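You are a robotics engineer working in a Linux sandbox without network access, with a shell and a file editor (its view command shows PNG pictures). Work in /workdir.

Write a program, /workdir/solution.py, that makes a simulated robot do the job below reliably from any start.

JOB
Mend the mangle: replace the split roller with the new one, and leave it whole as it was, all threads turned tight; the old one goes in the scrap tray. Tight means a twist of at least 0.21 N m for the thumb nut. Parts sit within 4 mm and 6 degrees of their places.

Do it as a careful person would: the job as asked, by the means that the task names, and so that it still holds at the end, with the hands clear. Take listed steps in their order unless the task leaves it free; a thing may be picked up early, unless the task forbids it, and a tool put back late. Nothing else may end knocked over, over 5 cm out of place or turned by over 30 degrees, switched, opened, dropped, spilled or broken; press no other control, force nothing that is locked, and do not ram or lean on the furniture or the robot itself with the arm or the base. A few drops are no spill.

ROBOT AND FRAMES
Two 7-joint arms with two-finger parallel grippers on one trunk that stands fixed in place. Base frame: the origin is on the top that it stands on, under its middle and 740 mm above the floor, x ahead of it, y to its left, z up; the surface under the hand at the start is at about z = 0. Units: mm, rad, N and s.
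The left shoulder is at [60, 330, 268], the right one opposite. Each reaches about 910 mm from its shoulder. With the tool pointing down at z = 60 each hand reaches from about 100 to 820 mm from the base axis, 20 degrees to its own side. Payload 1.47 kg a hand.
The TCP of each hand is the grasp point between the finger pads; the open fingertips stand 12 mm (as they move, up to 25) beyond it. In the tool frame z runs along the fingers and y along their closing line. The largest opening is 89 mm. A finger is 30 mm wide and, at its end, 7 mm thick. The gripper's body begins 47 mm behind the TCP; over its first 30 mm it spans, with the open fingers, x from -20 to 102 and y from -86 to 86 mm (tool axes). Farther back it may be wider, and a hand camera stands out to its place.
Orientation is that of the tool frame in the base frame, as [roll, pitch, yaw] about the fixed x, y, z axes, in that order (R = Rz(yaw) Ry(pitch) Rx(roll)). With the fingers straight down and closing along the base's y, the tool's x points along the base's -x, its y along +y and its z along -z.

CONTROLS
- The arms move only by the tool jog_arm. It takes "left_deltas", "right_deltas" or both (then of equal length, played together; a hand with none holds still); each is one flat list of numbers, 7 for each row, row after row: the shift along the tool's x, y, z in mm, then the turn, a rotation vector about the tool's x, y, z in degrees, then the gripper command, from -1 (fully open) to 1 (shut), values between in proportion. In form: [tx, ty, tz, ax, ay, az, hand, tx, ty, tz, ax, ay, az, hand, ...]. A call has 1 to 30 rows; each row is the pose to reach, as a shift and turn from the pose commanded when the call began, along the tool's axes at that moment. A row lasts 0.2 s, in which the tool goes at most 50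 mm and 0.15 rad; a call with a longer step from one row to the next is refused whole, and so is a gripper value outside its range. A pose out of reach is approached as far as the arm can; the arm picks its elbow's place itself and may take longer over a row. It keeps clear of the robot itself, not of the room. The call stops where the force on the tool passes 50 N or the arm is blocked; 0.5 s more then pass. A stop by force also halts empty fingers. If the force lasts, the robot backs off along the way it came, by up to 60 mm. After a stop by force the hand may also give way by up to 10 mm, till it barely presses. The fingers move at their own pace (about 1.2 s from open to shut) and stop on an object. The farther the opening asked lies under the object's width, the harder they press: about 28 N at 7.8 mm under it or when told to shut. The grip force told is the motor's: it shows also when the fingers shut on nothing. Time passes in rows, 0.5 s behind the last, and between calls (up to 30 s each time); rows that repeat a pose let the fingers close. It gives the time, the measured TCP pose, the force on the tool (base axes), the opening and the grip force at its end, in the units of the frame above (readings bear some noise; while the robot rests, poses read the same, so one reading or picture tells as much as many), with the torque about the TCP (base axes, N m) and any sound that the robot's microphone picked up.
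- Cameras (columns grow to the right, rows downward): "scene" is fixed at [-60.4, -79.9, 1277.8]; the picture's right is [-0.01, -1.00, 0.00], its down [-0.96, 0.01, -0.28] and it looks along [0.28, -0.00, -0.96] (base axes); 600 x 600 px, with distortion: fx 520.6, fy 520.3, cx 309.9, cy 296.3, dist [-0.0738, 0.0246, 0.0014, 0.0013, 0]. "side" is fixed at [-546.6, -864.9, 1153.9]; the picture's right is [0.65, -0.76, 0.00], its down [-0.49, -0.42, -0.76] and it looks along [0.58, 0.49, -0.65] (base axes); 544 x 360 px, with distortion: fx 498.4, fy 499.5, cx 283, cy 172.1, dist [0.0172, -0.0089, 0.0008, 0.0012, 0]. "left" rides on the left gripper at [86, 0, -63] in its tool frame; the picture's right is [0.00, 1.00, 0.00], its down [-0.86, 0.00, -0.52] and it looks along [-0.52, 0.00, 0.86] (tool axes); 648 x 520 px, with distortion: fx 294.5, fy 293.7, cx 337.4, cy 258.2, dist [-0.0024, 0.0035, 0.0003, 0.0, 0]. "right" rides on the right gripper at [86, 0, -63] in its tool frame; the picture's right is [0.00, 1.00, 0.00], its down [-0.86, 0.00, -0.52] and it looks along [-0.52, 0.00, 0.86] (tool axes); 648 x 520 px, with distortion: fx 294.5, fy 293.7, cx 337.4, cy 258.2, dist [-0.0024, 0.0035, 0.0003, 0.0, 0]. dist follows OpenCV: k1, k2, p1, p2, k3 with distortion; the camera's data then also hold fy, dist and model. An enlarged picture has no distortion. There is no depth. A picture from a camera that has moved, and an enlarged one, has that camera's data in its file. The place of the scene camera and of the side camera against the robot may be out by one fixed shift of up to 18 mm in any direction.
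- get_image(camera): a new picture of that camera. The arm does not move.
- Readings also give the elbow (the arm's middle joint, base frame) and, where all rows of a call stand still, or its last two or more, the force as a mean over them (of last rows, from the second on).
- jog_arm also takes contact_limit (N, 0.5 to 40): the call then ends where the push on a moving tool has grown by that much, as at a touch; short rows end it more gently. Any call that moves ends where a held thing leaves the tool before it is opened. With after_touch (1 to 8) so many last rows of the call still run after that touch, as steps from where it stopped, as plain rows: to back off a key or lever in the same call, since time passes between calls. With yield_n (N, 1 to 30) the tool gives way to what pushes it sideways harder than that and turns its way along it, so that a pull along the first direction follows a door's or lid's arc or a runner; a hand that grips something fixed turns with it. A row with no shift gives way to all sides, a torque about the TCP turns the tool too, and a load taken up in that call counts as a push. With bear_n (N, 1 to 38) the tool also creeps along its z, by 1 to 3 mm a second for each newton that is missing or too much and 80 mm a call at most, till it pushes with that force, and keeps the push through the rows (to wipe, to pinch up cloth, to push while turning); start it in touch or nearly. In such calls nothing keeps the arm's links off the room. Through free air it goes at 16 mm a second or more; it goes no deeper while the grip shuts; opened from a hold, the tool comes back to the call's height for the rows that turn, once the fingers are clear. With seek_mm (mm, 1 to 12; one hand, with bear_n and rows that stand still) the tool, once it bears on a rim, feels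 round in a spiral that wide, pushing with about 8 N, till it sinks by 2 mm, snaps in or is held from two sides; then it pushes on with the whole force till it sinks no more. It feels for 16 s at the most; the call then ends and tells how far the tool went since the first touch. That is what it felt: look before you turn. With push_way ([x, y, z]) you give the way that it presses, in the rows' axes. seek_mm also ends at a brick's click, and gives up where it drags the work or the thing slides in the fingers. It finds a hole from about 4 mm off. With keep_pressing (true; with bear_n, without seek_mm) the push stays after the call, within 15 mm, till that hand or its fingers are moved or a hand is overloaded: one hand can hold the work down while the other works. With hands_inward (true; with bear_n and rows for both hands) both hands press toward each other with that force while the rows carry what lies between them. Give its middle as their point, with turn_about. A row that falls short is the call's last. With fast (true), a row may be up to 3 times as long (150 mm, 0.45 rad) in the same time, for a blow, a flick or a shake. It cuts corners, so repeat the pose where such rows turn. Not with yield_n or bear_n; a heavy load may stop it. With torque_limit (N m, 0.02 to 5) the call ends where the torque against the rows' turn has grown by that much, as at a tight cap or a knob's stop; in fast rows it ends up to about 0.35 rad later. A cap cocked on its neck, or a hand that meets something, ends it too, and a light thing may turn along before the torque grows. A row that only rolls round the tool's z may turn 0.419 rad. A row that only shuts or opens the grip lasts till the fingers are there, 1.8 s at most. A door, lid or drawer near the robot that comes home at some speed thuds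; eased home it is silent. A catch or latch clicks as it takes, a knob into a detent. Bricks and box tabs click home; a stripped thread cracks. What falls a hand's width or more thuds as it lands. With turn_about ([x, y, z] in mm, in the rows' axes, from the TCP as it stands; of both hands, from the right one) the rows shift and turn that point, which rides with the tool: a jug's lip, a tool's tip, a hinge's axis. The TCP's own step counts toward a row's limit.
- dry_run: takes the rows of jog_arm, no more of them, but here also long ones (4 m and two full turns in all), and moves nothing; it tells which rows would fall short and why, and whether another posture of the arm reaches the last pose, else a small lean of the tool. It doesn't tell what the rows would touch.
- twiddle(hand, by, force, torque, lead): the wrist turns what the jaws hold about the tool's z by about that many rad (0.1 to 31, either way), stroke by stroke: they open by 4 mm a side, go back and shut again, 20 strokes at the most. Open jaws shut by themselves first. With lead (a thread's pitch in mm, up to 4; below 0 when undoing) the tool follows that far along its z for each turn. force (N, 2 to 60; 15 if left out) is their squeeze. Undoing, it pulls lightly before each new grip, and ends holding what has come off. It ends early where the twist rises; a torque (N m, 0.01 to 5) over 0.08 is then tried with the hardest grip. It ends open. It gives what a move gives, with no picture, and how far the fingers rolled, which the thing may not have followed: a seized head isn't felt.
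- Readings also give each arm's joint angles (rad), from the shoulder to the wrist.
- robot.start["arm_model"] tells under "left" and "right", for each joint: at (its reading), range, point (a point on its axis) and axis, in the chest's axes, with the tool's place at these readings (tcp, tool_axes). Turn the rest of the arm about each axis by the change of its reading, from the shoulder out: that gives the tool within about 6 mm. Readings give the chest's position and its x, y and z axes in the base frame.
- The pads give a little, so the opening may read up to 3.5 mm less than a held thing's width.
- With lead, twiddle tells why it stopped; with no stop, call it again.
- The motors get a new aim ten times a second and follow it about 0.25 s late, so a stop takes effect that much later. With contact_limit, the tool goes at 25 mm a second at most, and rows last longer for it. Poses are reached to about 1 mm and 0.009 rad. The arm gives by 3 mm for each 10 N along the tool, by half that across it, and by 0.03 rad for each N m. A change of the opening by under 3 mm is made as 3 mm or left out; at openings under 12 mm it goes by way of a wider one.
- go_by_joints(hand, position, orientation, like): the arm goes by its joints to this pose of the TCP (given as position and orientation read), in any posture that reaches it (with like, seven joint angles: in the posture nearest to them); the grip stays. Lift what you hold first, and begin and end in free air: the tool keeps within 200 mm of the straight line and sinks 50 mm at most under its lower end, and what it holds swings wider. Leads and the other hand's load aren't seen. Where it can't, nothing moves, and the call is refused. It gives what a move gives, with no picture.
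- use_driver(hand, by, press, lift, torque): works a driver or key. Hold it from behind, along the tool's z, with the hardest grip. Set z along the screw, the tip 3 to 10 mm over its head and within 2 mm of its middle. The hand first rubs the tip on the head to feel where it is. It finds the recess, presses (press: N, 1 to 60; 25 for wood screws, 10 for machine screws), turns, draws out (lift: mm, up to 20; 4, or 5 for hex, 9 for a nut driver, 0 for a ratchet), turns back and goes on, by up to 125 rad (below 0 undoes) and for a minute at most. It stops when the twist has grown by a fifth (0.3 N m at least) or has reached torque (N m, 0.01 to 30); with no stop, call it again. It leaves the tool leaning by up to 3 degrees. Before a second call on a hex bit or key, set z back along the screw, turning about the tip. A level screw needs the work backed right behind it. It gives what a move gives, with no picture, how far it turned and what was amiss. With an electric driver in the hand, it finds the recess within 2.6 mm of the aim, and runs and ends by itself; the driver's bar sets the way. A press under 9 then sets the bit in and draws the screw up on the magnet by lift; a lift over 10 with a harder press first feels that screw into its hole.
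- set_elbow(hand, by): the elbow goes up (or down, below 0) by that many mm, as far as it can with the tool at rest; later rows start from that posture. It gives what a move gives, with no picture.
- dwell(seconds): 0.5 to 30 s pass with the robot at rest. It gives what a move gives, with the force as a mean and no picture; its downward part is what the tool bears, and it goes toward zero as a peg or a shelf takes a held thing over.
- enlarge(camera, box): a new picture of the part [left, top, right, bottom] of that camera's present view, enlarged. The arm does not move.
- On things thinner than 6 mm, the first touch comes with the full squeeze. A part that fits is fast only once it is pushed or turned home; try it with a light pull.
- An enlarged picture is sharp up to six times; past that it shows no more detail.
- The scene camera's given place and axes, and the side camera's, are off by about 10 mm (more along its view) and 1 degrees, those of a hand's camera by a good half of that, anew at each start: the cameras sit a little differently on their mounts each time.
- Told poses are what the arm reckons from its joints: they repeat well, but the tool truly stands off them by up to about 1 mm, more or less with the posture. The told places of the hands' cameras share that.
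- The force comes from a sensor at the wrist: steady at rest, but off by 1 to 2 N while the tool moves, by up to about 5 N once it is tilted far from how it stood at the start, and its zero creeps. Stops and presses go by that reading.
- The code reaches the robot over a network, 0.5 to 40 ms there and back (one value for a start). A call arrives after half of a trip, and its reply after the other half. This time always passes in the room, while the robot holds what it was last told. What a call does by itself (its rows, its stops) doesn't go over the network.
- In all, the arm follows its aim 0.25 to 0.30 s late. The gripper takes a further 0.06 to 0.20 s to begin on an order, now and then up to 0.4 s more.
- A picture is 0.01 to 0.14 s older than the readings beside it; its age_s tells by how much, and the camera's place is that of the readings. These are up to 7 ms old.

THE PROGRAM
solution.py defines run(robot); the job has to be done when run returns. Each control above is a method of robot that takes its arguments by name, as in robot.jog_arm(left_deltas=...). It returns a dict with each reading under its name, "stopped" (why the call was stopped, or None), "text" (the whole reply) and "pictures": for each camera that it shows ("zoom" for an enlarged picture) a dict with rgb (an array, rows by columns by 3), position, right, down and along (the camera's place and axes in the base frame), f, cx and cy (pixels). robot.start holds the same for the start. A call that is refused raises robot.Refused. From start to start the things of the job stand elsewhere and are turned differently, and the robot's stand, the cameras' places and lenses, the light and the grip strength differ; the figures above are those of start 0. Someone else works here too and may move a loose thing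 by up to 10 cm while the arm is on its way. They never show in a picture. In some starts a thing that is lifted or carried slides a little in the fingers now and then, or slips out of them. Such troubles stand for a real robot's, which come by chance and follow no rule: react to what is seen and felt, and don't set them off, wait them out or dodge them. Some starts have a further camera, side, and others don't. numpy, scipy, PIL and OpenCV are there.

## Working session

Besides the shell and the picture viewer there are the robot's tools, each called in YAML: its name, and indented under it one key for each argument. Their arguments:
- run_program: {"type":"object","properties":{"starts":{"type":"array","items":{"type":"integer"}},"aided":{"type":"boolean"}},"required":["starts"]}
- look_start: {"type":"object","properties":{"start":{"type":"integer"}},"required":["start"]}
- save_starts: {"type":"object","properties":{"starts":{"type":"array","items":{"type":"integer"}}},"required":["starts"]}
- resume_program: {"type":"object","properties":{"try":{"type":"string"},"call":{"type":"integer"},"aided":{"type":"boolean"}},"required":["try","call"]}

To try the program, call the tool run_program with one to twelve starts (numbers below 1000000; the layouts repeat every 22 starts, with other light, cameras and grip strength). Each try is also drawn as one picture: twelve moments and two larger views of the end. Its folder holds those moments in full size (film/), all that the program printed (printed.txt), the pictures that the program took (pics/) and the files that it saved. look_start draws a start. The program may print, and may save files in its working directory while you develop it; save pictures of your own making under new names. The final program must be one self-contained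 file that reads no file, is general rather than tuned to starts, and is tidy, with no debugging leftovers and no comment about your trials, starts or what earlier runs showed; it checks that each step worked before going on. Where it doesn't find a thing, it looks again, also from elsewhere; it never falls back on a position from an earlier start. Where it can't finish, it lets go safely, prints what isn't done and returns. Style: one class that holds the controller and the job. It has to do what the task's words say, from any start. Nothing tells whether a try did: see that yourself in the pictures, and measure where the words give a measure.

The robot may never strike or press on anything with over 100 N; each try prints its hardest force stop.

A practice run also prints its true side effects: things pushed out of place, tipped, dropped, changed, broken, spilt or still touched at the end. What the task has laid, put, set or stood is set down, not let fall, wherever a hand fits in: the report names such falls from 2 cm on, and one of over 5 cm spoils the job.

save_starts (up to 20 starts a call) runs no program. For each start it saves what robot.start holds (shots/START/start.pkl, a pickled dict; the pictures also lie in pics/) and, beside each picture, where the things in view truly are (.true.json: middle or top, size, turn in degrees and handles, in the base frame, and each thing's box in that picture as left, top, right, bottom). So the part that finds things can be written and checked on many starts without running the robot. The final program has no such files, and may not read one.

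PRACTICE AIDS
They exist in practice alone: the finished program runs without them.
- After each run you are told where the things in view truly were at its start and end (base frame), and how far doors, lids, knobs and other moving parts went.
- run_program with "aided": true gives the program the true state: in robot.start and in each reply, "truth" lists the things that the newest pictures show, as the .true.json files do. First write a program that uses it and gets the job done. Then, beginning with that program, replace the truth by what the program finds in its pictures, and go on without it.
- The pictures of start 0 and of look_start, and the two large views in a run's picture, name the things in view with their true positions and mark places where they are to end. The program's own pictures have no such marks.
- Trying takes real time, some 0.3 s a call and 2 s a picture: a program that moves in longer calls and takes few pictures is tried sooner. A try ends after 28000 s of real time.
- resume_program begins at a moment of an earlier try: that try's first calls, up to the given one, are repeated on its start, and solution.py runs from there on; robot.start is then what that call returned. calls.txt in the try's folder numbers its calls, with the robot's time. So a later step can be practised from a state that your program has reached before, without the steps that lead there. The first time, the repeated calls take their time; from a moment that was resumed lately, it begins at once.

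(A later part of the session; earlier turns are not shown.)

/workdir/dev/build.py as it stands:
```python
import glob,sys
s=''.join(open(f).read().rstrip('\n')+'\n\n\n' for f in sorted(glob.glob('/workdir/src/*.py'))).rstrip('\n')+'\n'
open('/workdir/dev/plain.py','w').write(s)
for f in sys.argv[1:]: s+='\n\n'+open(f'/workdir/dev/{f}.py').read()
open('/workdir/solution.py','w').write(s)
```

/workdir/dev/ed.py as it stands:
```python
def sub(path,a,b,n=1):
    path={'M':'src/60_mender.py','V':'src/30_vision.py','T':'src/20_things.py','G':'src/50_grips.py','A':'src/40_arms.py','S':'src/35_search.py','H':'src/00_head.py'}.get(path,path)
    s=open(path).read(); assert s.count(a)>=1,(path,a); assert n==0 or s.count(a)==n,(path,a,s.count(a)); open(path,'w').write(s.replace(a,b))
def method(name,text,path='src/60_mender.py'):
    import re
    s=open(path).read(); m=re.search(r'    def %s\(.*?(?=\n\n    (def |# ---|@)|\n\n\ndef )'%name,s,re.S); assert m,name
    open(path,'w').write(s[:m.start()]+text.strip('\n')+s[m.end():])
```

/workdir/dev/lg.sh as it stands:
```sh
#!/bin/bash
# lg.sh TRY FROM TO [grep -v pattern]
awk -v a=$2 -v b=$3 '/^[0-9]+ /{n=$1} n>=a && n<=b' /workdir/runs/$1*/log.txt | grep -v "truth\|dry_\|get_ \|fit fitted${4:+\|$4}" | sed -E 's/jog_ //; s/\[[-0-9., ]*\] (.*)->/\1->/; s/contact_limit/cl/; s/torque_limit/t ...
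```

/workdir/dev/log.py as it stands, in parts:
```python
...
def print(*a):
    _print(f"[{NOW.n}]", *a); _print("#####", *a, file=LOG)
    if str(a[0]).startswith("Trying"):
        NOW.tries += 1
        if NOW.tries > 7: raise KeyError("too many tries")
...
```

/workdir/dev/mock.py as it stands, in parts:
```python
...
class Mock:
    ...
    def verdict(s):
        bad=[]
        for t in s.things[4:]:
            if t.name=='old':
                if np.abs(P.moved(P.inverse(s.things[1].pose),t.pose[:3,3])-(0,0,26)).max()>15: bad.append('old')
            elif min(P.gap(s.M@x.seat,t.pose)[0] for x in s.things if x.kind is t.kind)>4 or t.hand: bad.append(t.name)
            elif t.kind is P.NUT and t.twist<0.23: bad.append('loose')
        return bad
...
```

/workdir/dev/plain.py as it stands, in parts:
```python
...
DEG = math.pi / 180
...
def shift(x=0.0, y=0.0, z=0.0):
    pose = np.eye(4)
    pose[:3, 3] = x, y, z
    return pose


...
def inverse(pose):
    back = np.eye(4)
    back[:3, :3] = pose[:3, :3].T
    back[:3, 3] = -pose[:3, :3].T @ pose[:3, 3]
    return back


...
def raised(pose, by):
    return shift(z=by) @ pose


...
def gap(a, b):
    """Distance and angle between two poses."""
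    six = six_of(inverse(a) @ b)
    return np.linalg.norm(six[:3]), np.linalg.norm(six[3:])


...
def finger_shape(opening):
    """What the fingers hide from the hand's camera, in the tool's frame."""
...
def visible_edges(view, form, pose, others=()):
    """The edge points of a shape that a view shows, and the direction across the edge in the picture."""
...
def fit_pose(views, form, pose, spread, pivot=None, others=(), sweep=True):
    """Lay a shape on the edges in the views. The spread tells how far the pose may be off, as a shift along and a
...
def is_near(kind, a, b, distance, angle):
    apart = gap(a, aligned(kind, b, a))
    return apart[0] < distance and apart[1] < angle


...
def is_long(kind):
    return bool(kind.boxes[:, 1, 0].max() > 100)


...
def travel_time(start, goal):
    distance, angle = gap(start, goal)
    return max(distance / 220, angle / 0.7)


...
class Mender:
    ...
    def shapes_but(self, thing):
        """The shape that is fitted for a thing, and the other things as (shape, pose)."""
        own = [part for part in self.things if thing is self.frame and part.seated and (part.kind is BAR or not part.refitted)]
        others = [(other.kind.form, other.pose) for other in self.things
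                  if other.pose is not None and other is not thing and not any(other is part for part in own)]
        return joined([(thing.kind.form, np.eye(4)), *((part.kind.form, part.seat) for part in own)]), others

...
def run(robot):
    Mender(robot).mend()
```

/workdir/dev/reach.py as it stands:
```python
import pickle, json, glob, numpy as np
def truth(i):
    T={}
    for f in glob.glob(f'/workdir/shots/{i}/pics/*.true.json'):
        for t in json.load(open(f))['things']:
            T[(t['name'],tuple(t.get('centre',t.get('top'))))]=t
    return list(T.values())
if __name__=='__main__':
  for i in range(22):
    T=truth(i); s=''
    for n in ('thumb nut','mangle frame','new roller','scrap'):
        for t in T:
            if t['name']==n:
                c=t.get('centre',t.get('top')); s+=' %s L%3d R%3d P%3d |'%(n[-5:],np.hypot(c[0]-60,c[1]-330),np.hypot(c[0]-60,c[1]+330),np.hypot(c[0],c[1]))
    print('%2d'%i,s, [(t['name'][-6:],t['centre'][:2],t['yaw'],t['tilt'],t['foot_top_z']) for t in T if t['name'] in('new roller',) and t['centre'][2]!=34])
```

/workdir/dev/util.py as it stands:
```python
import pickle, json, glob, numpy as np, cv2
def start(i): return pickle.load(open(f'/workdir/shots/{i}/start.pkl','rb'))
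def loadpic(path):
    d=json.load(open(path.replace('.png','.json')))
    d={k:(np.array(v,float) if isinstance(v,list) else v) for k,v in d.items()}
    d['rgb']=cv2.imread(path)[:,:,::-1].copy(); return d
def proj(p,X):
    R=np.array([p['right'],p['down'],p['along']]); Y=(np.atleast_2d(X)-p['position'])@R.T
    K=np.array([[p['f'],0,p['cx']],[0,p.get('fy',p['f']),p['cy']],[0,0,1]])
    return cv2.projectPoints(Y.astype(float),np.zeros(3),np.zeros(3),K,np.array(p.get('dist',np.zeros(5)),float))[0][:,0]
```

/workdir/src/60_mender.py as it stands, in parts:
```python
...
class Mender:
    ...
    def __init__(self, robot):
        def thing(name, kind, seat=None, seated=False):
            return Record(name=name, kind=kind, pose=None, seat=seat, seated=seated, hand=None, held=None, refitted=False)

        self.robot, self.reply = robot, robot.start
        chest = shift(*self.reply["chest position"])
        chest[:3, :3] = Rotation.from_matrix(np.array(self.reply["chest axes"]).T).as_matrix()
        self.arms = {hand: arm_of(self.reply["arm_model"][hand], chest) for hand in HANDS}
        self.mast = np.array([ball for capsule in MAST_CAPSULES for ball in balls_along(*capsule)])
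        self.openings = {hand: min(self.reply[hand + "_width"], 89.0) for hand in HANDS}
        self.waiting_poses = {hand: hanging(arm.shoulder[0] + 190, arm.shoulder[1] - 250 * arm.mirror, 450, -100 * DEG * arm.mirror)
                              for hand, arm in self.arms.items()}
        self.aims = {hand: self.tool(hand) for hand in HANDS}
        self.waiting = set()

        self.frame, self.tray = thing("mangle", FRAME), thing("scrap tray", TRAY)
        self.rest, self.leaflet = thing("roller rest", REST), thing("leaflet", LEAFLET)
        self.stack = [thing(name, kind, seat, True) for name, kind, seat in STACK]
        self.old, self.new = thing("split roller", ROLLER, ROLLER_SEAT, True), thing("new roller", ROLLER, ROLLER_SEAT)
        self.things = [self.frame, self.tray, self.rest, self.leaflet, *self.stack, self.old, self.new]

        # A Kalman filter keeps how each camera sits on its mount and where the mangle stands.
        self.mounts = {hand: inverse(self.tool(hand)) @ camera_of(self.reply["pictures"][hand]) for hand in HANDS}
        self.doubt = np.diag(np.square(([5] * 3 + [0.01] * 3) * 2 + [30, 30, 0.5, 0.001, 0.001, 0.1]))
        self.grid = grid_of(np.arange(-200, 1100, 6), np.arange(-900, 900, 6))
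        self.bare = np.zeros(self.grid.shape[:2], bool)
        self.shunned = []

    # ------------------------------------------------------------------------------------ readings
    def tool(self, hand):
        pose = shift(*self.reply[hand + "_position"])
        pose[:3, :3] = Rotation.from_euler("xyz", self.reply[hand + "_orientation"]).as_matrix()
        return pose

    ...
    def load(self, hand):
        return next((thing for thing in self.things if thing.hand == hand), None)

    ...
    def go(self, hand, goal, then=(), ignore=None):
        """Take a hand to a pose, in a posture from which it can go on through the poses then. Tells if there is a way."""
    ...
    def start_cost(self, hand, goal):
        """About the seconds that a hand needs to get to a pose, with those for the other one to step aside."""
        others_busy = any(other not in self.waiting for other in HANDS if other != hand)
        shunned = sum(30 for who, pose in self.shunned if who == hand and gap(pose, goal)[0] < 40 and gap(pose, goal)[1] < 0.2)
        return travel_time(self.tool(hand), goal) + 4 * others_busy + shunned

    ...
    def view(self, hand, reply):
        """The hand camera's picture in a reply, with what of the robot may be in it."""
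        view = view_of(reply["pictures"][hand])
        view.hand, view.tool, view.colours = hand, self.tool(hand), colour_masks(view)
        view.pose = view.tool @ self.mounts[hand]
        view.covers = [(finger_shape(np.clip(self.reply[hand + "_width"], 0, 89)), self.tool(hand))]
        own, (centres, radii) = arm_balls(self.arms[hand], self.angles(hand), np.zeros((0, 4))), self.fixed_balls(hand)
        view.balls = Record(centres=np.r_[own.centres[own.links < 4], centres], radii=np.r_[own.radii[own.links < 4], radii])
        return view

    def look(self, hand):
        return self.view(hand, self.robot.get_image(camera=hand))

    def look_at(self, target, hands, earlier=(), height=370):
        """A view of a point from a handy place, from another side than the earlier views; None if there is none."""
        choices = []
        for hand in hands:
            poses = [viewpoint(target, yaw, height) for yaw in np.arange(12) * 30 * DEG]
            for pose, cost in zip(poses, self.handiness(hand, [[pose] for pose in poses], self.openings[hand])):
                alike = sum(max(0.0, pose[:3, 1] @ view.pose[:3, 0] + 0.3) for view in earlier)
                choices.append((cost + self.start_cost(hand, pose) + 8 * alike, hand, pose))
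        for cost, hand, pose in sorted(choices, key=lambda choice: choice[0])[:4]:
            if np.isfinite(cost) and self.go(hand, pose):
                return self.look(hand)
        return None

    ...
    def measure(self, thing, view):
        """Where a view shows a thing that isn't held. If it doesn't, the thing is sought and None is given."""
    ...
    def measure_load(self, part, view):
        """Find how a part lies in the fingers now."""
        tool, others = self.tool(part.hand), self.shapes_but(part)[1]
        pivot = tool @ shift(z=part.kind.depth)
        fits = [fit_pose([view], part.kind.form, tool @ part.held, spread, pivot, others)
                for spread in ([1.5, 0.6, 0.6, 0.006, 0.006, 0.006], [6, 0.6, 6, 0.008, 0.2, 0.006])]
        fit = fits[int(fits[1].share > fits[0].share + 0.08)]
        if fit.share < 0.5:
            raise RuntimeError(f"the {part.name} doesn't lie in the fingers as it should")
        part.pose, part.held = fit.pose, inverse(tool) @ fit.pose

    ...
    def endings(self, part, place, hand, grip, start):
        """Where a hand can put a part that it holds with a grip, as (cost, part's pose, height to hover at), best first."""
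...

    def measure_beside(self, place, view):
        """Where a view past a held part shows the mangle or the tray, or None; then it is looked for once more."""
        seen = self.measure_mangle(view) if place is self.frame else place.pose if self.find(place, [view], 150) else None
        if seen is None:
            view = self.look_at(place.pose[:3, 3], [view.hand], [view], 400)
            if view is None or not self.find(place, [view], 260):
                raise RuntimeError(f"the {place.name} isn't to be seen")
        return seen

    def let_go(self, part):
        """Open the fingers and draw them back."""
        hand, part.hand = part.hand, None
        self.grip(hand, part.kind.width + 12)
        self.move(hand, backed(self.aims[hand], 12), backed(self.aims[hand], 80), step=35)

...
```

```bash
cd /workdir; cat > dev/mlog.py <<'E'
"""mock run with the logging wrapper: mlog.py START seed trouble dir"""
import sys,os
d=sys.argv[4] if len(sys.argv)>4 else '/tmp/ml'; os.system(f'rm -rf {d}; mkdir -p {d}/pics'); os.chdir(d)
open('p.py','w').write(open('/workdir/dev/plain.py').read()+'\n\n'+open('/workdir/dev/log.py').read())
os.environ['PLAIN']=d+'/p.py'; sys.path.insert(0,'/workdir/dev')
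import mock
m=mock.Mock(int(sys.argv[1]),int(sys.argv[2]),float(sys.argv[3])); m.keep=d+'/pics'
note=m.note
def both(t): mock.P.note('!!',t); note(t)
m.note=both
mock.P.run(m); print(m.verdict())
E
cat dev/lg.sh | tail -1 | cut -c1-400
sed -i 's|/workdir/runs/$1\*/log.txt|$(ls $1/log.txt /workdir/runs/$1*/log.txt 2>/dev/null)|' dev/lg.sh
(python3 dev/mlog.py 2 1 0 /tmp/ml2 > /tmp/m2.txt 2>&1 &  python3 dev/mlog.py 5 1 0 /tmp/ml5 > /tmp/m5.txt 2>&1; wait); dev/lg.sh /tmp/ml2 68 76; echo; dev/lg.sh /tmp/ml2 200 232; echo; dev/lg.sh /tmp/ml5 150 160; echo;  dev/lg.sh /tmp/ml5 278 292
```

```text
awk -v a=$2 -v b=$3 '/^[0-9]+ /{n=$1} n>=a && n<=b' /workdir/runs/$1*/log.txt | grep -v "truth\|dry_\|get_ \|fit fitted${4:+\|$4}" | sed -E 's/jog_ //; s/\[[-0-9., ]*\] (.*)->/\1->/; s/contact_limit/cl/; s/torque_limit/tl/; s/, /,/g; s/ +/ /g' | cut -c1-${W:-170}
68 t185 L step_aside>go 20r -> [250.1,579.6,449.9] (0.1 0.1 100.0) F[-0.1,-0.2,-0.5] T[0,0,0.0] w48.0 
69 t187 R go>go_round 1r -> [250.3,-580.2,451.3] (-0.2 -0.2 -99.9) F[-0.6,-0.0,0.4] T[0,0,-0.01] w48.0 
70 t190 R go_b go>go_round -> [207.7,168.2,370.3] (-0.3 -0.2 -100.3) F[-0.3,0.7,-0.2] T[0,0,0.0] w48.0 
71 t191 R go>go_round 4r -> [221.6,213.9,309.0] (0.3 0.3 -99.7) F[0.2,-0.4,0.1] T[0,0,0.0] w48.0 
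 fit measure_mangle FRAME [72] (226.3 245.8 -0.0 | 0.0 0.0 80.0) moved [0.42 0.56 0.06] [0.02 0.04 0.01] share 0.94 n 597
 mangle (226.8 245.4 -0.1 | 0.0 -0.0 80.0) seen (226.5 245.7 0.0 | 0.0 0.0 80.0) mount [-0.35 -2.47 -1.49] [ 0.22 -0.14 -0.27]
 !! arms meet
74 t193 R take>move 2r -> [221.5,214.6,269.6] (0.1 0.2 -99.9) F[-0.3,0.1,-0.2] T[0,0,-0.0] w48.0 
75 t195 R take>move 9r {'cl': 5} -> [221.4,214.4,229.1] (0.1 -0.2 -100.0) F[0.3,-0.3,-0.1] T[0,0,0.0] w48.0 
76 t196 R take>grip 1r -> [221.5,214.4,229.7] (0.1 0.6 -99.7) F[0.2,-0.4,-1.9] T[0,0,-0.01] w36 

200 t409 L let_go>move 3r -> [247.7,363.5,268.5] (0.2 0.5 170.1) F[0.5,0.4,-0.0] T[0,0,-0.0] w41.0 
 fit measure_mangle FRAME [201] (226.6 245.3 -0.1 | -0.0 0.0 79.9) moved [-0.12 0.27 -0.06] [-0.02 0.03 -0.06] share 0.98 n 405
 mangle (226.8 245.3 -0.1 | 0.0 0.0 80.0) seen (226.6 245.3 -0.1 | -0.0 0.0 80.0) mount [ 0.03 4.09 -6.53] [ 0.63 0.64 -0.5 ]
 fit check_seat BLOCK [201] (248.0 363.3 133.1 | 0.2 -0.1 80.2) moved [-0.13 -0.46 -0.67] [ 0.25 -0.15 0.28] share 0.88 n 136
##### Done: put back the first bearing block.
202 t416 L approach>go 30r -> [431.9,147.1,399.0] (0.7 0.2 -61.1) F[-0.3,0.2,0.1] T[0,0,-0.01] w27.0 
203 t420 L approach>go 14r -> [438.6,-8.3,110.3] (-0.3 0.1 -160.0) F[0.1,0.0,-0.2] T[0,0,-0.0] w27.0 
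 find leaf spring True 150 [204] (494.8 11.4 0.0 | -0.0 0.0 20.1) was (496.0 12.0 0.0 | 0.0 0.0 20.0) shares [0.93,0.51]
206 t421 L take>move 3r -> [494.5,12.1,68.3] (-0.3 -0.1 -159.6) F[0.4,0.2,-0.0] T[0,0,-0.0] w27.0 
207 t423 L take>move 8r {'cl': 5} -> [494.6,11.9,31.2] (0.1 -0.2 -159.9) F[-0.2,-0.4,0.6] T[0,0,-0.0] w27.0 
 find leaf spring True 150 [208] (494.7 11.5 0.0 | -0.0 -0.0 20.1) was (494.8 11.4 0.0 | -0.0 0.0 20.1) shares [0.93,0.27,0.06]
209 t425 L take>grip 1r -> [494.5,11.6,30.8] (-0.3 -0.3 -160.0) F[-0.0,-0.0,-0.6] T[0,0,-0.01] w15 
210 t426 L rise>move 3r -> [494.1,11.5,90.8] (-0.0 -0.3 -160.0) F[-0.3,0.2,-1.7] T[0,0,-0.0] w15 
211 t429 L carry>go 11r -> [294.2,198.2,285.0] (0.1 0.1 -99.9) F[0.1,0.1,-1.5] T[0,0,0.0] w15 
 fit measure_load SPRING [212] (294.4 198.0 254.4 | -0.5 -0.3 79.9) moved [-0.25 -0.19 0.4 ] [-0.37 -0.21 -0.25] share 0.65 n 183
 fit measure_load SPRING [212] (294.2 198.2 261.5 | -0.1 -5.9 80.1) moved [-0.03 0.09 7.47] [-0.03 -5.74 -0.07] share 0.74 n 133
 fit measure_mangle FRAME [212] (226.9 245.1 -0.2 | -0.1 -0.0 80.0) moved [-0.19 -0.15 -0.12] [-0.09 -0.04 -0.04] share 0.97 n 319
 mangle (226.8 245.3 -0.1 | 0.0 0.0 80.0) seen (226.9 245.1 -0.2 | -0.1 -0.0 80.0) mount [-0. 4.14 -6.49] [ 0.63 0.64 -0.49]
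213 t430 L carry>go 3r -> [295.6,200.0,277.2] (-0.2 -6.1 -100.0) F[-0.4,-0.2,-1.4] T[0,0,0.0] w15 
 fit measure_load SPRING [214] (295.0 197.6 253.8 | 0.2 0.3 79.9) moved [ 0.04 -0.04 -0. ] [ 0.01 0.01 -0.01] share 0.72 n 133
 fit measure_load SPRING [214] (295.0 197.8 255.1 | 0.2 -0.7 79.9) moved [0.22 0.02 1.3 ] [ 0.03 -1.03 0.03] share 0.71 n 125
 fit measure_mangle FRAME [214] (226.9 245.0 -0.0 | -0.0 0.0 80.0) moved [-0.21 -0.08 0.05] [-0.04 0.03 -0.03] share 0.96 n 276
 mangle (226.8 245.2 -0.1 | 0.0 0.0 80.0) seen (226.9 245.0 -0.0 | -0.0 0.0 80.0) mount [-0.01 4.15 -6.48] [ 0.63 0.64 -0.49]
215 t431 L feel_in>move 2r -> [227.6,247.9,276.6] (0.0 -6.0 -100.3) F[0.1,-0.0,-1.1] T[0,0,-0.0] w15 
216 t433 L feel_in>move 4r -> [227.5,247.8,228.2] (-0.1 -6.0 -99.9) F[-0.1,0.1,-1.5] T[0,0,0.0] w15 
217 t436 L feel_in>lower 14r {'cl': 4} -> [227.3,247.4,208.4] (0.0 -5.7 -99.9) F[0.2,-0.4,3.3] T[0,0,-0.0] w15 contact
218 t437 L feel_in>lower 7r {'cl': 8} -> [227.7,247.7,208.4] (-0.0 -5.8 -99.8) F[0.1,-0.1,13.2] T[0,0,0.0] w15 contact
219 t438 L rise>move 5r {'cl': 9.35} -> [227.2,247.1,225.9] (0.1 -5.8 -99.9) F[-0.1,-0.2,-1.2] T[0,0,0.0] w15 
220 t440 L rise>move 3r -> [227.2,247.4,278.4] (-0.1 -5.8 -100.0) F[-0.6,0.0,-1.1] T[0,0,0.0] w15 
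221 t441 L carry>go 6r -> [147.7,226.3,277.9] (-0.0 -5.4 -99.9) F[-0.1,-0.2,-1.2] T[0,0,-0.0] w15 
 fit measure_load SPRING [222] (147.3 224.1 254.5 | 0.0 -0.3 80.0) moved [ 0.02 -0.01 0.05] [0.01 0.01 0.02] share 0.73 n 134
 fit measure_load SPRING [222] (147.2 224.5 257.5 | 0.0 -2.6 80.1) moved [0.37 0.08 3.06] [ 0.03 -2.3 0.09] share 0.68 n 117
 fit measure_mangle FRAME [222] (226.5 245.3 0.0 | 0.1 -0.0 80.0) moved [-0.03 0.32 0.09] [ 0.05 -0.03 -0.02] share 0.97 n 280
 mangle (226.8 245.2 -0.1 | 0.0 0.0 80.0) seen (226.5 245.3 0.0 | 0.1 -0.0 80.0) mount [-0.03 4.17 -6.49] [ 0.64 0.64 -0.5 ]
223 t443 L feel_in>move 2r -> [227.4,247.2,277.5] (-0.4 -5.6 -100.1) F[0.0,-0.2,-1.4] T[0,0,0.01] w15 
224 t444 L feel_in>move 4r -> [227.2,247.1,232.4] (0.1 -5.5 -99.9) F[0.4,-0.2,12.3] T[0,0,-0.0] w15 
225 t447 L feel_in>lower 15r {'cl': 4} -> [227.0,247.5,208.4] (-0.2 -6.0 -100.0) F[-0.0,-0.0,17.1] T[0,0,-0.01] w15 contact
226 t448 L feel_in>lower 7r {'cl': 8} -> [227.3,247.8,208.4] (-0.1 -5.6 -99.9) F[0.3,0.1,26.2] T[0,0,-0.0] w15 contact
227 t450 L rise>move 5r {'cl': 9.35} -> [226.6,247.8,223.2] (0.3 -5.6 -100.0) F[-0.0,0.3,-1.7] T[0,0,-0.0] w15 
228 t451 L rise>move 3r -> [227.2,248.7,276.7] (-0.1 -5.9 -100.0) F[0.1,0.6,-1.5] T[0,0,0.0] w15 
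 fit measure_load SPRING [229] (226.7 246.4 253.2 | 0.1 0.2 79.9) moved [ 0.03 0. -0.1 ] [ 0.01 -0.03 0. ] share 0.70 n 134
 fit measure_load SPRING [229] (226.7 246.4 253.1 | 0.1 0.1 79.9) moved [ 0.06 0.01 -0.19] [ 0.02 -0.09 -0. ] share 0.72 n 134
230 t452 L feel_in>move 1r -> [228.4,248.3,277.3] (-0.1 -5.7 -99.9) F[0.0,-0.1,-1.9] T[0,0,-0.01] w15 
231 t453 L feel_in>move 4r -> [227.2,248.8,228.2] (-0.4 -5.9 -100.0) F[0.3,-0.0,-1.7] T[0,0,-0.0] w15 
232 t456 L feel_in>lower 14r {'cl': 4} -> [226.7,248.0,208.4] (-0.5 -5.9 -100.0) F[-0.1,-0.1,2.7] T[0,0,-0.0] w15 contact

150 t312 L go>go_round 11r -> [161.1,-180.2,440.2] (-0.1 23.9 83.1) F[-0.4,0.1,-5.8] T[0,0,-0.01] w44 
151 t315 L go_b go>go_round -> [90.4,15.3,439.9] (0.1 24.1 101.1) F[-0.4,-0.2,-6.0] T[0,0,0.01] w44 
152 t317 L go>go_round 5r -> [90.3,16.2,290.3] (-0.1 23.9 100.9) F[-0.0,0.0,-6.0] T[0,0,-0.0] w44 
 fit measure_load ROLLER [153] (88.2 27.4 275.5 | -0.1 0.3 100.9) moved [-0.03 -0.07 -0.05] [-0. 0.35 -0.04] share 0.99 n 100
 fit measure_load ROLLER [153] (88.1 28.2 275.5 | -0.1 0.3 100.9) moved [ 0.8 -0.07 -0.03] [ 0.01 0.37 -0.04] share 0.99 n 100
 fit measure_mangle FRAME [153] (167.9 9.9 -0.1 | 0.0 -0.0 100.9) moved [ 0.37 0.13 -0.12] [-0. -0.02 -0. ] share 1.00 n 29
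 find mangle False 160 [153] was (168.1 9.6 -0.0 | 0.0 -0.0 101.0) shares [1.0]
 mangle (168.1 9.6 -0.0 | 0.0 -0.0 101.0) seen None mount [0.25 3.18 4.83] [ 0.1 0.36 -0.76]
154 t319 L go>go_round 4r -> [90.6,16.3,440.3] (-0.2 23.9 101.1) F[0.1,0.6,-6.0] T[0,0,0.0] w44 
155 t322 L go_b go>go_round -> [2.1,-85.9,440.2] (0.2 -0.1 -150.0) F[-0.1,0.0,-5.9] T[0,0,-0.0] w44 
156 t323 L go>go_round 2r -> [2.4,-87.2,399.9] (-0.3 0.2 -150.1) F[-0.0,-0.0,-5.8] T[0,0,0.01] w44 
 find mangle False 260 [157] was (168.1 9.6 -0.0 | 0.0 -0.0 101.0) shares [0.91]
##### Trying again: the mangle isn't to be seen.
158 t324 L go>go_round 1r -> [1.9,-87.4,439.6] (-0.1 -0.2 -150.1) F[0.4,0.4,-5.8] T[0,0,0.0] w44 
159 t328 L go_b go>go_round -> [122.6,540.3,439.4] (-0.1 23.7 10.9) F[-0.1,-0.2,-6.3] T[0,0,0.01] w44 
160 t330 L go>go_round 10r -> [101.0,466.6,97.1] (0.5 23.7 11.2) F[-0.7,-0.1,-5.8] T[0,0,-0.01] w44 

 fit measure_mangle FRAME [278] (168.3 9.4 0.2 | -0.1 -0.0 100.9) moved [-0.17 -0.26 0.16] [-0.1 -0.04 -0.08] share 0.98 n 311
 mangle (168.0 9.5 -0.0 | 0.0 -0.0 100.9) seen (168.3 9.4 0.1 | -0.1 -0.0 100.9) mount [0.24 3.22 4.83] [ 0.11 0.36 -0.77]
 fit check_seat NUT [278] (210.6 -104.6 217.9 | 0.2 -0.0 -79.1) moved [-0.18 0.36 -0.23] [ 0.12 -0.05 0.01] share 0.96 n 84
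##### Done: put back the second thumb nut.
279 t529 L approach>go 12r -> [351.9,131.9,107.1] (-0.1 -0.2 10.8) F[0.3,0.1,-0.2] T[0,0,0.0] w42.0 
 find first thumb nut True 150 [280] (351.2 132.2 -0.0 | -0.0 -0.0 -48.6) was (352.0 132.0 0.0 | 0.0 0.0 -49.2) shares [1.0]
282 t530 L take>move 2r -> [351.5,131.6,65.0] (-0.0 0.2 10.7) F[0.2,0.2,0.2] T[0,0,-0.0] w42.0 
283 t532 L take>move 8r {'cl': 5} -> [350.6,132.0,27.4] (0.2 0.1 10.8) F[0.7,0.1,0.3] T[0,0,0.0] w42.0 
 find first thumb nut True 150 [284] (351.2 132.1 -0.0 | -0.0 -0.0 -48.7) was (351.2 132.2 -0.0 | -0.0 -0.0 -48.6) shares [1.0]
285 t533 L take>grip 1r -> [350.7,132.3,27.8] (0.4 0.1 10.7) F[-0.2,-0.2,-0.5] T[0,0,-0.01] w30 
286 t534 L rise>move 4r -> [350.6,132.5,87.5] (-0.1 0.2 10.8) F[0.3,0.2,-0.6] T[0,0,-0.0] w30 
 !! force stop
287 t537 L carry>go 10r -> [230.3,102.5,261.4] (-0.2 0.1 -4.1) F[0.2,0.2,112.8] T[0,0,0.0] w30 force
##### Trying again: the left arm was stopped: force.
289 t538 L bring>back_off 3r -> [230.0,102.1,301.1] (-0.1 0.3 -4.0) F[-0.1,0.1,-0.7] T[0,0,-0.0] w30 
##### Trying again: the left arm fell short of its way.
291 t539 L bring>back_off 3r -> [229.8,101.8,376.3] (-0.2 0.1 -4.1) F[0.0,-0.2,-0.5] T[0,0,0.0] w30 
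292 t540 L go>go_round 2r -> [230.1,101.6,440.7] (-0.0 0.4 -4.0) F[0.1,-0.4,-0.7] T[0,0,-0.0] w30 
```

```bash
cd /workdir; python3 - <<'E'
import sys; sys.path.insert(0,'dev')
from ed import *
sub('M','''        fit = fits[int(fits[1].share > fits[0].share + 0.08)]
''','''        fit = fits[int(fits[1].share > fits[0].share + 0.08 and fits[1].hits.sum() > fits[0].hits.sum())]
''')
method('carry','''
    def peeks(self, part, hover, place):
        """Poses at or beside a hover pose from which the camera sees a place past a held part, best first."""
        def cost(tool):
            view = Record(**vars(self.last_view))
            view.pose = tool @ self.mounts[part.hand]
            view.covers = [(finger_shape(part.kind.width), tool), (part.kind.form, tool @ part.held)]
            count = len(visible_edges(view, place.kind.form, place.pose).index)
            return travel_time(self.tool(part.hand), tool) + 2 * travel_time(tool, hover) + max(0, 250 - count) / 10

        offsets = [(0, 0)] * (not is_long(part.kind)) + list(itertools.product((-45, 35, 115), (-75, 75)))
        return sorted((shift(*hover[:2, :2] @ offset) @ hover for offset in offsets), key=cost)[:3]

    def carry(self, part, place):
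        """Bring a held part near its place and look at both. Gives the part's pose there, as the picture shows it."""
        hand = part.hand
        for _ in range(4):
            grip = inverse(part.held)
            for _, end, hover in self.endings(part, place, hand, grip, self.tool(hand))[:8]:
                chain = [raised(end @ grip, hover), end @ grip]
                if any(self.go(hand, start, chain, part) for start in (self.peeks(part, chain[0], place) if place else chain[:1])):
                    break
            else:
                raise RuntimeError(f"the {hand} hand finds no way with the {part.name}")
            view = self.look(hand)
            self.measure_load(part, view)
            if place is not None:
                planned, seen = place.pose, self.measure(place, view)
                if seen is None or gap(planned, seen)[0] > 15 or gap(planned, seen)[1] > 0.1:
                    continue
                end = seen @ inverse(planned) @ end
            if gap(grip, inverse(part.held))[1] < 0.1:
                return end, hover
        raise RuntimeError(f"the {part.name} can't be aimed at its place")
''')
s=open('src/60_mender.py').read()
a=s.index('    def measure_beside'); b=s.index('    def let_go')
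open('src/60_mender.py','w').write(s[:a]+s[b:])
sub('M','''        view.balls = Record(centres=np.r_[own.centres[own.links < 4], centres], radii=np.r_[own.radii[own.links < 4], radii])
''','''        view.balls = Record(centres=np.r_[own.centres[own.links < 4], centres], radii=np.r_[own.radii[own.links < 4], radii])
        self.last_view = view
''')
sub('M','''        self.shunned = []
''','''        self.shunned, self.last_view = [], None
''')
sub('M','''choices.append((cost + self.start_cost(hand, pose) + 8 * alike, hand, pose))''','''choices.append((cost + self.start_cost(hand, pose) + 8 * alike + 30 * bool(self.load(hand)), hand, pose))''')
E
python3 dev/build.py log; (python3 dev/mlog.py 2 1 0 /tmp/ml2 > /tmp/m2.txt 2>&1 &  python3 dev/mlog.py 5 1 0 /tmp/ml5 > /tmp/m5.txt 2>&1; wait); cat /tmp/m2.txt /tmp/m5.txt | grep -v Done; cat dev/sweep.sh
```

```text
   !! call 74 t 192 arms meet
[302] cpu 26 t 609.4113063406691
[]
   !! call 57 t 159 left fell short
[174] Trying again: the new roller can't be aimed at its place.
   !! call 180 t 389 left link 6 hits new by 2.5
[197] Trying again: the new roller doesn't sit in its place.
   !! call 305 t 595 left link 6 hits top bar by 1.6
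   !! call 325 t 619 force stop
[325] Trying again: the left arm was stopped: force.
[327] Trying again: the left arm fell short of its way.
[369] cpu 39 t 707.0083929630157
[]
#!/bin/bash
# usage: sweep.sh name "starts" [mock args]
n=$1; st=($2); shift; shift
cp /workdir/dev/plain.py /tmp/plain_$n.py
export PLAIN=/tmp/plain_$n.py OMP_NUM_THREADS=1 PYTHONWARNINGS=ignore
a=(); b=()
for i in "${!st[@]}"; do if (( i % 2 )); then b+=(${st[$i]}); else a+=(${st[$i]}); fi; done
python3 /workdir/dev/mock.py ${a[@]} "$@" > /tmp/sw_${n}_a.txt 2>&1 &
python3 /workdir/dev/mock.py ${b[@]} "$@" > /tmp/sw_${n}_b.txt 2>&1
wait
cat /tmp/sw_${n}_a.txt /tmp/sw_${n}_b.txt
```

```bash
cd /workdir; dev/lg.sh /tmp/ml5 145 198 "go_round" | cut -c1-150
```

```text
145 t305 L take>move 3r -> [214.4,-448.5,91.3] (0.0 24.0 82.7) F[0.3,0.2,-0.3] T[0,0,-0.0] w56.0 
146 t307 L take>move 10r {'cl': 5} -> [215.4,-448.2,43.2] (-0.2 24.1 82.9) F[0.2,0.1,-0.0] T[0,0,0.0] w56.0 
 find new roller True 150 [147] (216.2 -436.4 29.1 | -0.0 0.1 83.0) was (216.1 -437.2 28.9 | -0.0 0.0 83.0) shares [0.98,0.97,0.63]
148 t308 L take>grip 1r -> [214.7,-448.5,44.0] (-0.3 23.9 82.8) F[0.3,0.2,-6.1] T[0,0,-0.0] w44 
149 t310 L rise>move 4r -> [214.9,-448.7,103.9] (-0.4 24.1 83.0) F[0.1,-0.2,-5.9] T[0,0,-0.0] w44 
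 fit measure_load ROLLER [153] (221.8 126.7 276.2 | 0.6 0.5 100.9) moved [-0.61 -0.02 0.67] [ 0. 0.04 -0.01] share 0.98 n 100
 fit measure_load ROLLER [153] (221.4 128.3 276.2 | 0.6 0.5 100.9) moved [ 1.08 -0.02 0.69] [ 0. 0.06 -0.01] share 1.00 n 98
 fit measure_mangle FRAME [153] (168.1 9.9 -0.1 | -0.0 0.0 101.0) moved [ 0.28 -0.08 -0.07] [-0.02 0.02 0.09] share 0.98 n 44
 find mangle True 160 [153] (168.2 9.9 0.0 | 0.0 0.0 101.1) was (168.1 9.6 -0.0 | 0.0 -0.0 101.0) shares [0.98]
 fit measure_mangle FRAME [153] (168.1 9.9 -0.1 | -0.0 0.0 101.1) moved [ 0.01 0.05 -0.09] [-0.02 0.02 -0.01] share 0.98 n 44
 mangle (168.2 9.9 0.0 | 0.0 0.0 101.1) seen None mount [0.25 3.18 4.83] [ 0.1 0.36 -0.76]
154 t322 cpu0.6 L step_aside>go 15r -> [249.4,579.9,450.9] (-0.1 0.2 100.0) F[0.0,-0.6,-5.8] T[0,0,-0.0] w44 
155 t326 R look_at>go 17r -> [168.7,-145.6,340.4] (0.0 -0.0 -90.0) F[0.5,-0.0,0.1] T[0,0,-0.0] w88.8 
 find mangle True 260 [156] (167.8 10.4 0.0 | 0.0 0.0 100.9) was (168.2 9.9 0.0 | 0.0 0.0 101.1) shares [0.98,0.27,0.18]
157 t331 cpu0.8 R step_aside>go 17r -> [249.5,-580.4,450.2] (0.0 -0.2 -100.0) F[0.1,-0.1,-0.2] T[0,0,-0.0] w88.8 
158 t334 L carry>go 15r -> [223.3,118.0,288.9] (-0.3 24.2 101.0) F[-0.4,0.4,-5.8] T[0,0,0.01] w44 
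 fit measure_load ROLLER [159] (221.3 128.7 274.8 | -0.3 0.2 101.1) moved [ 0.11 -0. 0.01] [0. 0.01 0. ] share 1.00 n 100
 fit measure_load ROLLER [159] (221.0 130.0 274.8 | -0.3 0.2 101.1) moved [1.5 0. 0.02] [0. 0.02 0. ] share 0.99 n 99
 fit measure_mangle FRAME [159] (168.1 9.9 -0.0 | -0.0 0.0 101.1) moved [-0.56 -0.15 -0.03] [-0.03 0.01 0.11] share 0.96 n 47
 find mangle True 160 [159] (168.3 10.0 0.0 | 0.0 0.0 101.1) was (167.8 10.4 0.0 | 0.0 0.0 100.9) shares [0.96]
 fit measure_mangle FRAME [159] (168.1 9.9 -0.0 | -0.0 0.0 101.1) moved [-0.07 0.22 -0.03] [-0.03 0.01 0. ] share 0.96 n 47
 mangle (168.3 10.0 0.0 | 0.0 0.0 101.1) seen None mount [0.25 3.18 4.83] [ 0.1 0.36 -0.76]
160 t338 cpu0.7 L step_aside>go 15r -> [250.9,578.9,450.8] (-0.0 -0.1 99.9) F[0.3,-0.0,-6.4] T[0,0,-0.01] w44 
161 t342 R look_at>go 17r -> [168.2,-146.1,340.1] (-0.2 0.1 -90.1) F[0.5,-0.0,-0.1] T[0,0,0.0] w88.8 
 find mangle True 260 [162] (167.9 10.3 0.0 | 0.0 0.0 101.0) was (168.3 10.0 0.0 | 0.0 0.0 101.1) shares [0.98,0.29,0.19]
163 t347 cpu0.8 R step_aside>go 17r -> [250.6,-579.9,450.3] (0.4 -0.1 -100.1) F[-0.4,-0.5,0.1] T[0,0,-0.0] w88.8 
164 t351 L carry>go 15r -> [223.0,117.4,289.0] (0.0 24.1 101.0) F[0.2,-0.1,-6.2] T[0,0,0.0] w44 
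 fit measure_load ROLLER [165] (220.9 128.2 274.9 | 0.0 0.2 100.9) moved [0.11 0. 0. ] [ 0. -0. -0.] share 0.99 n 100
 fit measure_load ROLLER [165] (220.7 129.5 274.9 | 0.0 0.2 100.9) moved [1.43 0. 0.01] [ 0. 0.01 -0. ] share 1.00 n 99
 fit measure_mangle FRAME [165] (168.0 9.8 -0.1 | -0.0 0.0 101.0) moved [-0.51 0.02 -0.12] [-0.01 0.02 0.04] share 0.98 n 46
 find mangle True 160 [165] (168.0 9.8 0.0 | 0.0 0.0 101.0) was (167.9 10.3 0.0 | 0.0 0.0 101.0) shares [0.98]
 fit measure_mangle FRAME [165] (168.0 9.8 -0.1 | -0.0 0.0 101.0) moved [-0.03 0. -0.12] [-0.01 0.02 -0.02] share 0.98 n 46
 mangle (168.0 9.8 0.0 | 0.0 0.0 101.0) seen None mount [0.25 3.18 4.83] [ 0.1 0.36 -0.76]
166 t355 cpu0.7 L step_aside>go 15r -> [250.9,579.1,451.0] (0.1 -0.1 100.1) F[-0.1,-0.2,-6.2] T[0,0,0.0] w44 
167 t359 R look_at>go 17r -> [167.8,-145.6,339.9] (0.1 -0.4 -90.0) F[0.2,-0.1,-0.0] T[0,0,-0.0] w88.8 
 find mangle True 260 [168] (167.9 10.2 0.0 | 0.0 0.0 101.0) was (168.0 9.8 0.0 | 0.0 0.0 101.0) shares [0.98,0.97,0.33]
169 t364 cpu0.9 R step_aside>go 17r -> [249.9,-580.8,449.6] (0.1 0.1 -99.6) F[-0.1,0.1,0.1] T[0,0,-0.01] w88.8 
170 t367 L carry>go 15r -> [223.5,117.3,289.5] (0.3 23.8 101.3) F[-0.4,0.3,-6.0] T[0,0,0.0] w44 
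 fit measure_load ROLLER [171] (221.3 128.2 275.4 | 0.3 -0.1 101.2) moved [0.1 0. 0. ] [0. 0. 0.] share 0.99 n 100
 fit measure_load ROLLER [171] (221.0 129.5 275.4 | 0.3 -0.1 101.2) moved [ 1.38 -0. 0.01] [ 0. 0.02 -0. ] share 1.00 n 99
 fit measure_mangle FRAME [171] (168.2 9.6 -0.1 | -0.0 0.0 101.1) moved [-0.64 -0.14 -0.11] [-0.04 0.05 0.11] share 0.98 n 47
 find mangle True 160 [171] (168.5 9.5 0.0 | 0.0 0.0 101.1) was (167.9 10.2 0.0 | 0.0 0.0 101.0) shares [0.98]
 fit measure_mangle FRAME [171] (168.2 9.6 -0.1 | -0.0 0.0 101.1) moved [ 0.09 0.23 -0.11] [-0.04 0.05 0.01] share 0.98 n 46
 mangle (168.5 9.5 0.0 | 0.0 0.0 101.1) seen None mount [0.25 3.18 4.83] [ 0.1 0.36 -0.76]
172 t371 cpu0.6 L step_aside>go 15r -> [250.8,580.1,451.4] (-0.3 0.1 100.1) F[0.3,-0.1,-6.1] T[0,0,-0.0] w44 
173 t375 R look_at>go 17r -> [168.4,-145.8,339.7] (-0.1 0.1 -89.8) F[0.1,-0.1,-0.2] T[0,0,-0.0] w88.8 
 find mangle True 260 [174] (168.0 10.1 0.0 | 0.0 0.0 100.9) was (168.5 9.5 0.0 | 0.0 0.0 101.1) shares [0.97,0.31,0.2]
##### Trying again: the new roller can't be aimed at its place.
175 t380 cpu0.8 R step_aside>go 17r -> [249.3,-580.6,450.2] (0.0 -0.1 -100.0) F[-0.3,0.2,0.6] T[0,0,0.01] w88.8 
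176 t384 L carry>go 16r -> [100.5,466.4,95.7] (-0.0 24.1 11.1) F[0.4,0.2,-6.2] T[0,0,-0.0] w44 
 fit measure_load ROLLER [177] (111.5 468.5 81.6 | -0.0 0.1 11.1) moved [0.09 0.01 0. ] [ 0. -0. -0.] share 1.00 n 100
 fit measure_load ROLLER [177] (112.6 468.8 81.6 | -0.0 0.1 11.1) moved [1.19 0.01 0.01] [ 0. 0.01 -0.01] share 1.00 n 99
178 t385 L set_down>move 3r -> [100.7,465.8,47.8] (-0.1 24.1 11.0) F[-0.2,0.0,-6.0] T[0,0,0.0] w44 
179 t388 L set_down>lower 12r {'cl': 3} -> [101.1,466.6,36.6] (0.4 23.8 10.9) F[-0.0,0.1,-1.4] T[0,0,0.0] w44 contact
 !! left link 6 hits new by 2.5
180 t389 L let_go>grip 1r -> [100.4,466.5,34.9] (0.3 23.7 10.9) F[-0.7,0.0,0.2] T[0,0,-0.0] w56.0 
181 t390 L let_go>move 3r -> [101.2,465.7,115.5] (0.3 23.6 10.8) F[0.2,-0.0,0.2] T[0,0,0.0] w56.0 
182 t394 cpu2.1 L approach>go 6r -> [165.6,504.9,109.7] (-16.4 0.3 10.9) F[-0.1,0.1,-0.3] T[0,0,-0.0] w56.0 
 find new roller True 150 [183] (111.5 468.7 22.0 | -0.0 0.2 10.7) was (112.0 468.0 22.0 | 0.0 0.0 10.9) shares [0.99,0.57,0.49]
185 t395 L take>move 3r -> [108.6,485.1,79.1] (-16.2 0.3 10.8) F[0.2,-0.4,-0.2] T[0,0,-0.01] w56.0 
186 t398 L take>move 10r {'cl': 5} -> [110.8,472.1,32.9] (-16.0 0.1 10.8) F[0.0,0.2,-0.1] T[0,0,0.0] w56.0 
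 find new roller True 150 [187] (111.1 468.9 22.4 | -0.0 -0.1 10.7) was (111.5 468.7 22.0 | -0.0 0.2 10.7) shares [0.84,0.71,0.65]
188 t399 L take>grip 1r -> [110.7,472.0,33.2] (-15.8 0.2 11.0) F[-0.1,0.1,-6.1] T[0,0,-0.0] w44 
189 t400 L rise>move 3r -> [110.9,471.8,93.1] (-16.0 0.3 10.7) F[-0.4,-0.0,-5.9] T[0,0,-0.0] w44 
190 t405 L carry>go 21r -> [86.2,40.0,288.5] (0.1 -0.2 -79.1) F[0.1,-0.1,-6.0] T[0,0,-0.01] w44 
 fit measure_load ROLLER [191] (86.2 40.0 277.6 | 0.1 -0.2 -79.2) moved [-0.06 0.03 1.12] [ 0. -0.01 -0.11] share 0.95 n 100
 fit measure_load ROLLER [191] (86.3 39.9 277.7 | 0.1 -0.2 -79.2) moved [0.12 0.03 1.2 ] [-0. 0. -0.11] share 0.95 n 100
 fit measure_mangle FRAME [191] (168.6 10.7 -0.8 | 0.3 0.1 101.1) moved [ 0.46 -0.69 -0.82] [0.25 0.09 0.18] share 0.97 n 243
 mangle (168.6 9.8 -0.0 | 0.0 -0.0 101.1) seen (168.6 10.7 -0.8 | 0.2 0.1 101.1) mount [0.26 3.18 4.82] [ 0.1 0.35 -0.77]
192 t406 L feel_in>move 2r -> [169.0,11.7,286.5] (-0.4 -0.1 -78.6) F[-0.1,-0.0,-5.9] T[0,0,-0.01] w44 
193 t408 L feel_in>move 5r -> [169.7,10.8,220.8] (-0.5 0.0 -78.8) F[-0.1,-0.2,-6.3] T[0,0,0.0] w44 
194 t415 L feel_in>lower 30r {'cl': 4} -> [169.6,11.0,139.6] (-0.3 -0.3 -78.7) F[-0.2,0.1,1.5] T[0,0,0.01] w44 contact
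195 t415 L let_go>grip 1r -> [168.8,10.2,137.1] (-0.5 -0.3 -78.7) F[0.4,0.7,0.2] T[0,0,-0.01] w56.0 
196 t417 L let_go>move 3r -> [169.6,11.0,217.5] (0.1 0.2 -78.8) F[-0.3,0.0,0.1] T[0,0,0.0] w56.0 
 fit measure_mangle FRAME [197] (167.9 9.5 0.1 | 0.0 0.1 101.0) moved [-0.18 0.74 0.07] [ 0.03 0.07 -0.17] share 1.00 n 410
 mangle (168.2 9.8 -0.0 | 0.0 0.0 101.0) seen (167.9 9.5 0.1 | 0.0 0.1 101.0) mount [0.28 3.16 4.83] [ 0.09 0.35 -0.76]
 fit check_seat ROLLER [197] (170.0 11.2 132.5 | 0.0 2.4 101.6) moved [ 1.08 -2.23 3.8 ] [-0.05 2.32 0.61] share 0.76 n 148
##### Trying again: the new roller doesn't sit in its place.
198 t417 L back_off>grip 1r -> [169.9,11.0,217.8] (-0.3 -0.1 -78.7) F[0.1,-0.0,-0.4] T[0,0,-0.01] w56.0 
```

```bash
cd /workdir; python3 - <<'E'
import sys; sys.path.insert(0,'dev')
from ed import *
sub('M','''        offsets = [(0, 0)] * (not is_long(part.kind)) + list(itertools.product((-45, 35, 115), (-75, 75)))
        return sorted((shift(*hover[:2, :2] @ offset) @ hover for offset in offsets), key=cost)[:3]
''','''        offsets = [(0, 0, 0)] * (not is_long(part.kind)) + list(itertools.product(range(-125, 200, 80), (-75, 75), (0, 60)))
        return sorted((shift(*hover[:2, :2] @ (x, y), z) @ hover for x, y, z in offsets), key=cost)[:5]
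''')
method('check_seat','''
    def sits(self, part, view, seat):
        """Whether a view shows a part in a seat, and not beside it."""
        others = self.shapes_but(part)[1]
        close, loose = (fit_pose([view], part.kind.form, seat, spread, seat, others)
                        for spread in ([0.8, 0.8, 0.5, 0.004, 0.004, 0.01], [3, 3, 4, 0.03, 0.03, 0.03]))
        return close.share > 0.5 and (is_near(part.kind, seat, loose.pose, 3.6, 5 * DEG) or loose.share < close.share + 0.1)

    def check_seat(self, part, view):
        seat = self.measure(part, view)
        if seat is not None and not self.sits(part, view, seat):
            raise RuntimeError(f"the {part.name} doesn't sit in its place")
''')
E
python3 dev/build.py log; (python3 dev/mlog.py 1 1 0 /tmp/ml2 > /tmp/m2.txt 2>&1 &  python3 dev/mlog.py 5 1 0 /tmp/ml5 > /tmp/m5.txt 2>&1; wait); cat /tmp/m2.txt /tmp/m5.txt | grep -v Done;  grep -h "fit .*sits\|fit <gen\|fit check" /tmp/ml2/log.txt /tmp/ml5/log.txt | sed -E 's/\(.*\)//' | cut -c1-110
```

```text
[166] Trying again: the new roller doesn't sit in its place.
[319] cpu 31 t 609.2853924443353
[]
   !! call 57 t 159 left fell short
[174] Trying again: the new roller can't be aimed at its place.
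   !! call 306 t 598 force stop
[306] Trying again: the left arm was stopped: force.
[308] Trying again: the left arm fell short of its way.
[350] cpu 40 t 685.9846614540129
[]
      fit sits ROLLER [166]  moved [0.22 1.45 0.25] [ 0.01 -0.04  0.48] share 0.57 n 131
      fit sits ROLLER [166]  moved [2.48 0.79 4.65] [ 0.19 -1.7   0.05] share 0.86 n 128
      fit sits ROLLER [185]  moved [ 0.41 -0.09  0.22] [ 0.01 -0.02 -0.25] share 0.95 n 156
      fit sits ROLLER [185]  moved [0.29 0.4  4.93] [ 0.18 -2.95  0.07] share 0.79 n 149
      fit sits BLOCK [201]  moved [-0.09 -0.06 -0.08] [ 0.01  0.03 -0.2 ] share 0.88 n 156
      fit sits BLOCK [201]  moved [-0.42 -0.13 -0.72] [ 0.42  0.42 -0.64] share 0.89 n 149
      fit sits BLOCK [217]  moved [ 0.44 -0.46 -0.29] [0.03 0.03 0.05] share 0.96 n 129
      fit sits BLOCK [217]  moved [ 0.33 -0.18 -1.09] [0.04 0.24 0.11] share 0.98 n 129
      fit sits SPRING [233]  moved [-0.3  -0.09  0.06] [-0.02  0.06  0.05] share 0.83 n 236
      fit sits SPRING [233]  moved [-0.55 -0.13 -0.39] [-0.3   0.25  0.07] share 0.83 n 234
      fit sits BAR [251]  moved [-0.02  0.01  0.08] [-0.02  0.02 -0.03] share 0.93 n 263
      fit sits BAR [251]  moved [-0.02 -0.03  0.11] [-0.21  0.02 -0.03] share 0.93 n 263
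      fit sits NUT [283]  moved [-0.17  0.03 -0.05] [-0.01  0.   -0.01] share 0.95 n 84
      fit sits NUT [283]  moved [-0.32 -0.01 -0.29] [-0.15  0.13 -0.14] share 0.93 n 84
      fit sits NUT [318]  moved [0.03 0.23 0.02] [-0. -0. -0.] share 1.00 n 84
      fit sits NUT [318]  moved [ 0.06  0.29 -0.06] [ 0.11 -0.06 -0.  ] share 1.00 n 84
      fit sits ROLLER [197]  moved [1.26 1.11 0.29] [-0.    0.02  0.  ] share 0.95 n 153
      fit sits ROLLER [197]  moved [1.32 1.12 0.53] [-0.01  0.16  0.01] share 0.95 n 153
      fit sits BLOCK [213]  moved [-0.05  0.28 -0.17] [-0.01 -0.01 -0.18] share 0.98 n 126
      fit sits BLOCK [213]  moved [-0.1   0.29 -0.56] [ 0.27  0.05 -0.33] share 0.98 n 125
      fit sits BLOCK [229]  moved [ 0.15  0.65 -0.06] [-0.04 -0.03  0.24] share 0.96 n 142
      fit sits BLOCK [229]  moved [ 0.18  0.67 -0.69] [-0.62 -0.08  0.45] share 0.96 n 141
      fit sits SPRING [247]  moved [-0.25  0.2  -0.08] [-0.02 -0.01  0.01] share 0.84 n 231
      fit sits SPRING [247]  moved [-0.03  0.16 -0.55] [-0.14 -0.16  0.01] share 0.83 n 234
      fit sits BAR [263]  moved [0.01 0.06 0.05] [ 0.02 -0.02  0.01] share 0.86 n 245
      fit sits BAR [263]  moved [0.02 0.09 0.04] [ 0.15 -0.02  0.01] share 0.86 n 245
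      fit sits NUT [297]  moved [ 0.03  0.45 -0.2 ] [-0.01 -0.    0.  ] share 1.00 n 84
      fit sits NUT [297]  moved [ 0.13  0.26 -0.61] [-0.11 -0.13  0.02] share 1.00 n 84
      fit sits NUT [349]  moved [-0.24 -0.21 -0.09] [ 0.01 -0.    0.  ] share 1.00 n 84
      fit sits NUT [349]  moved [-0.44 -0.09 -0.48] [ 0.13  0.12 -0.  ] share 1.00 n 84
```

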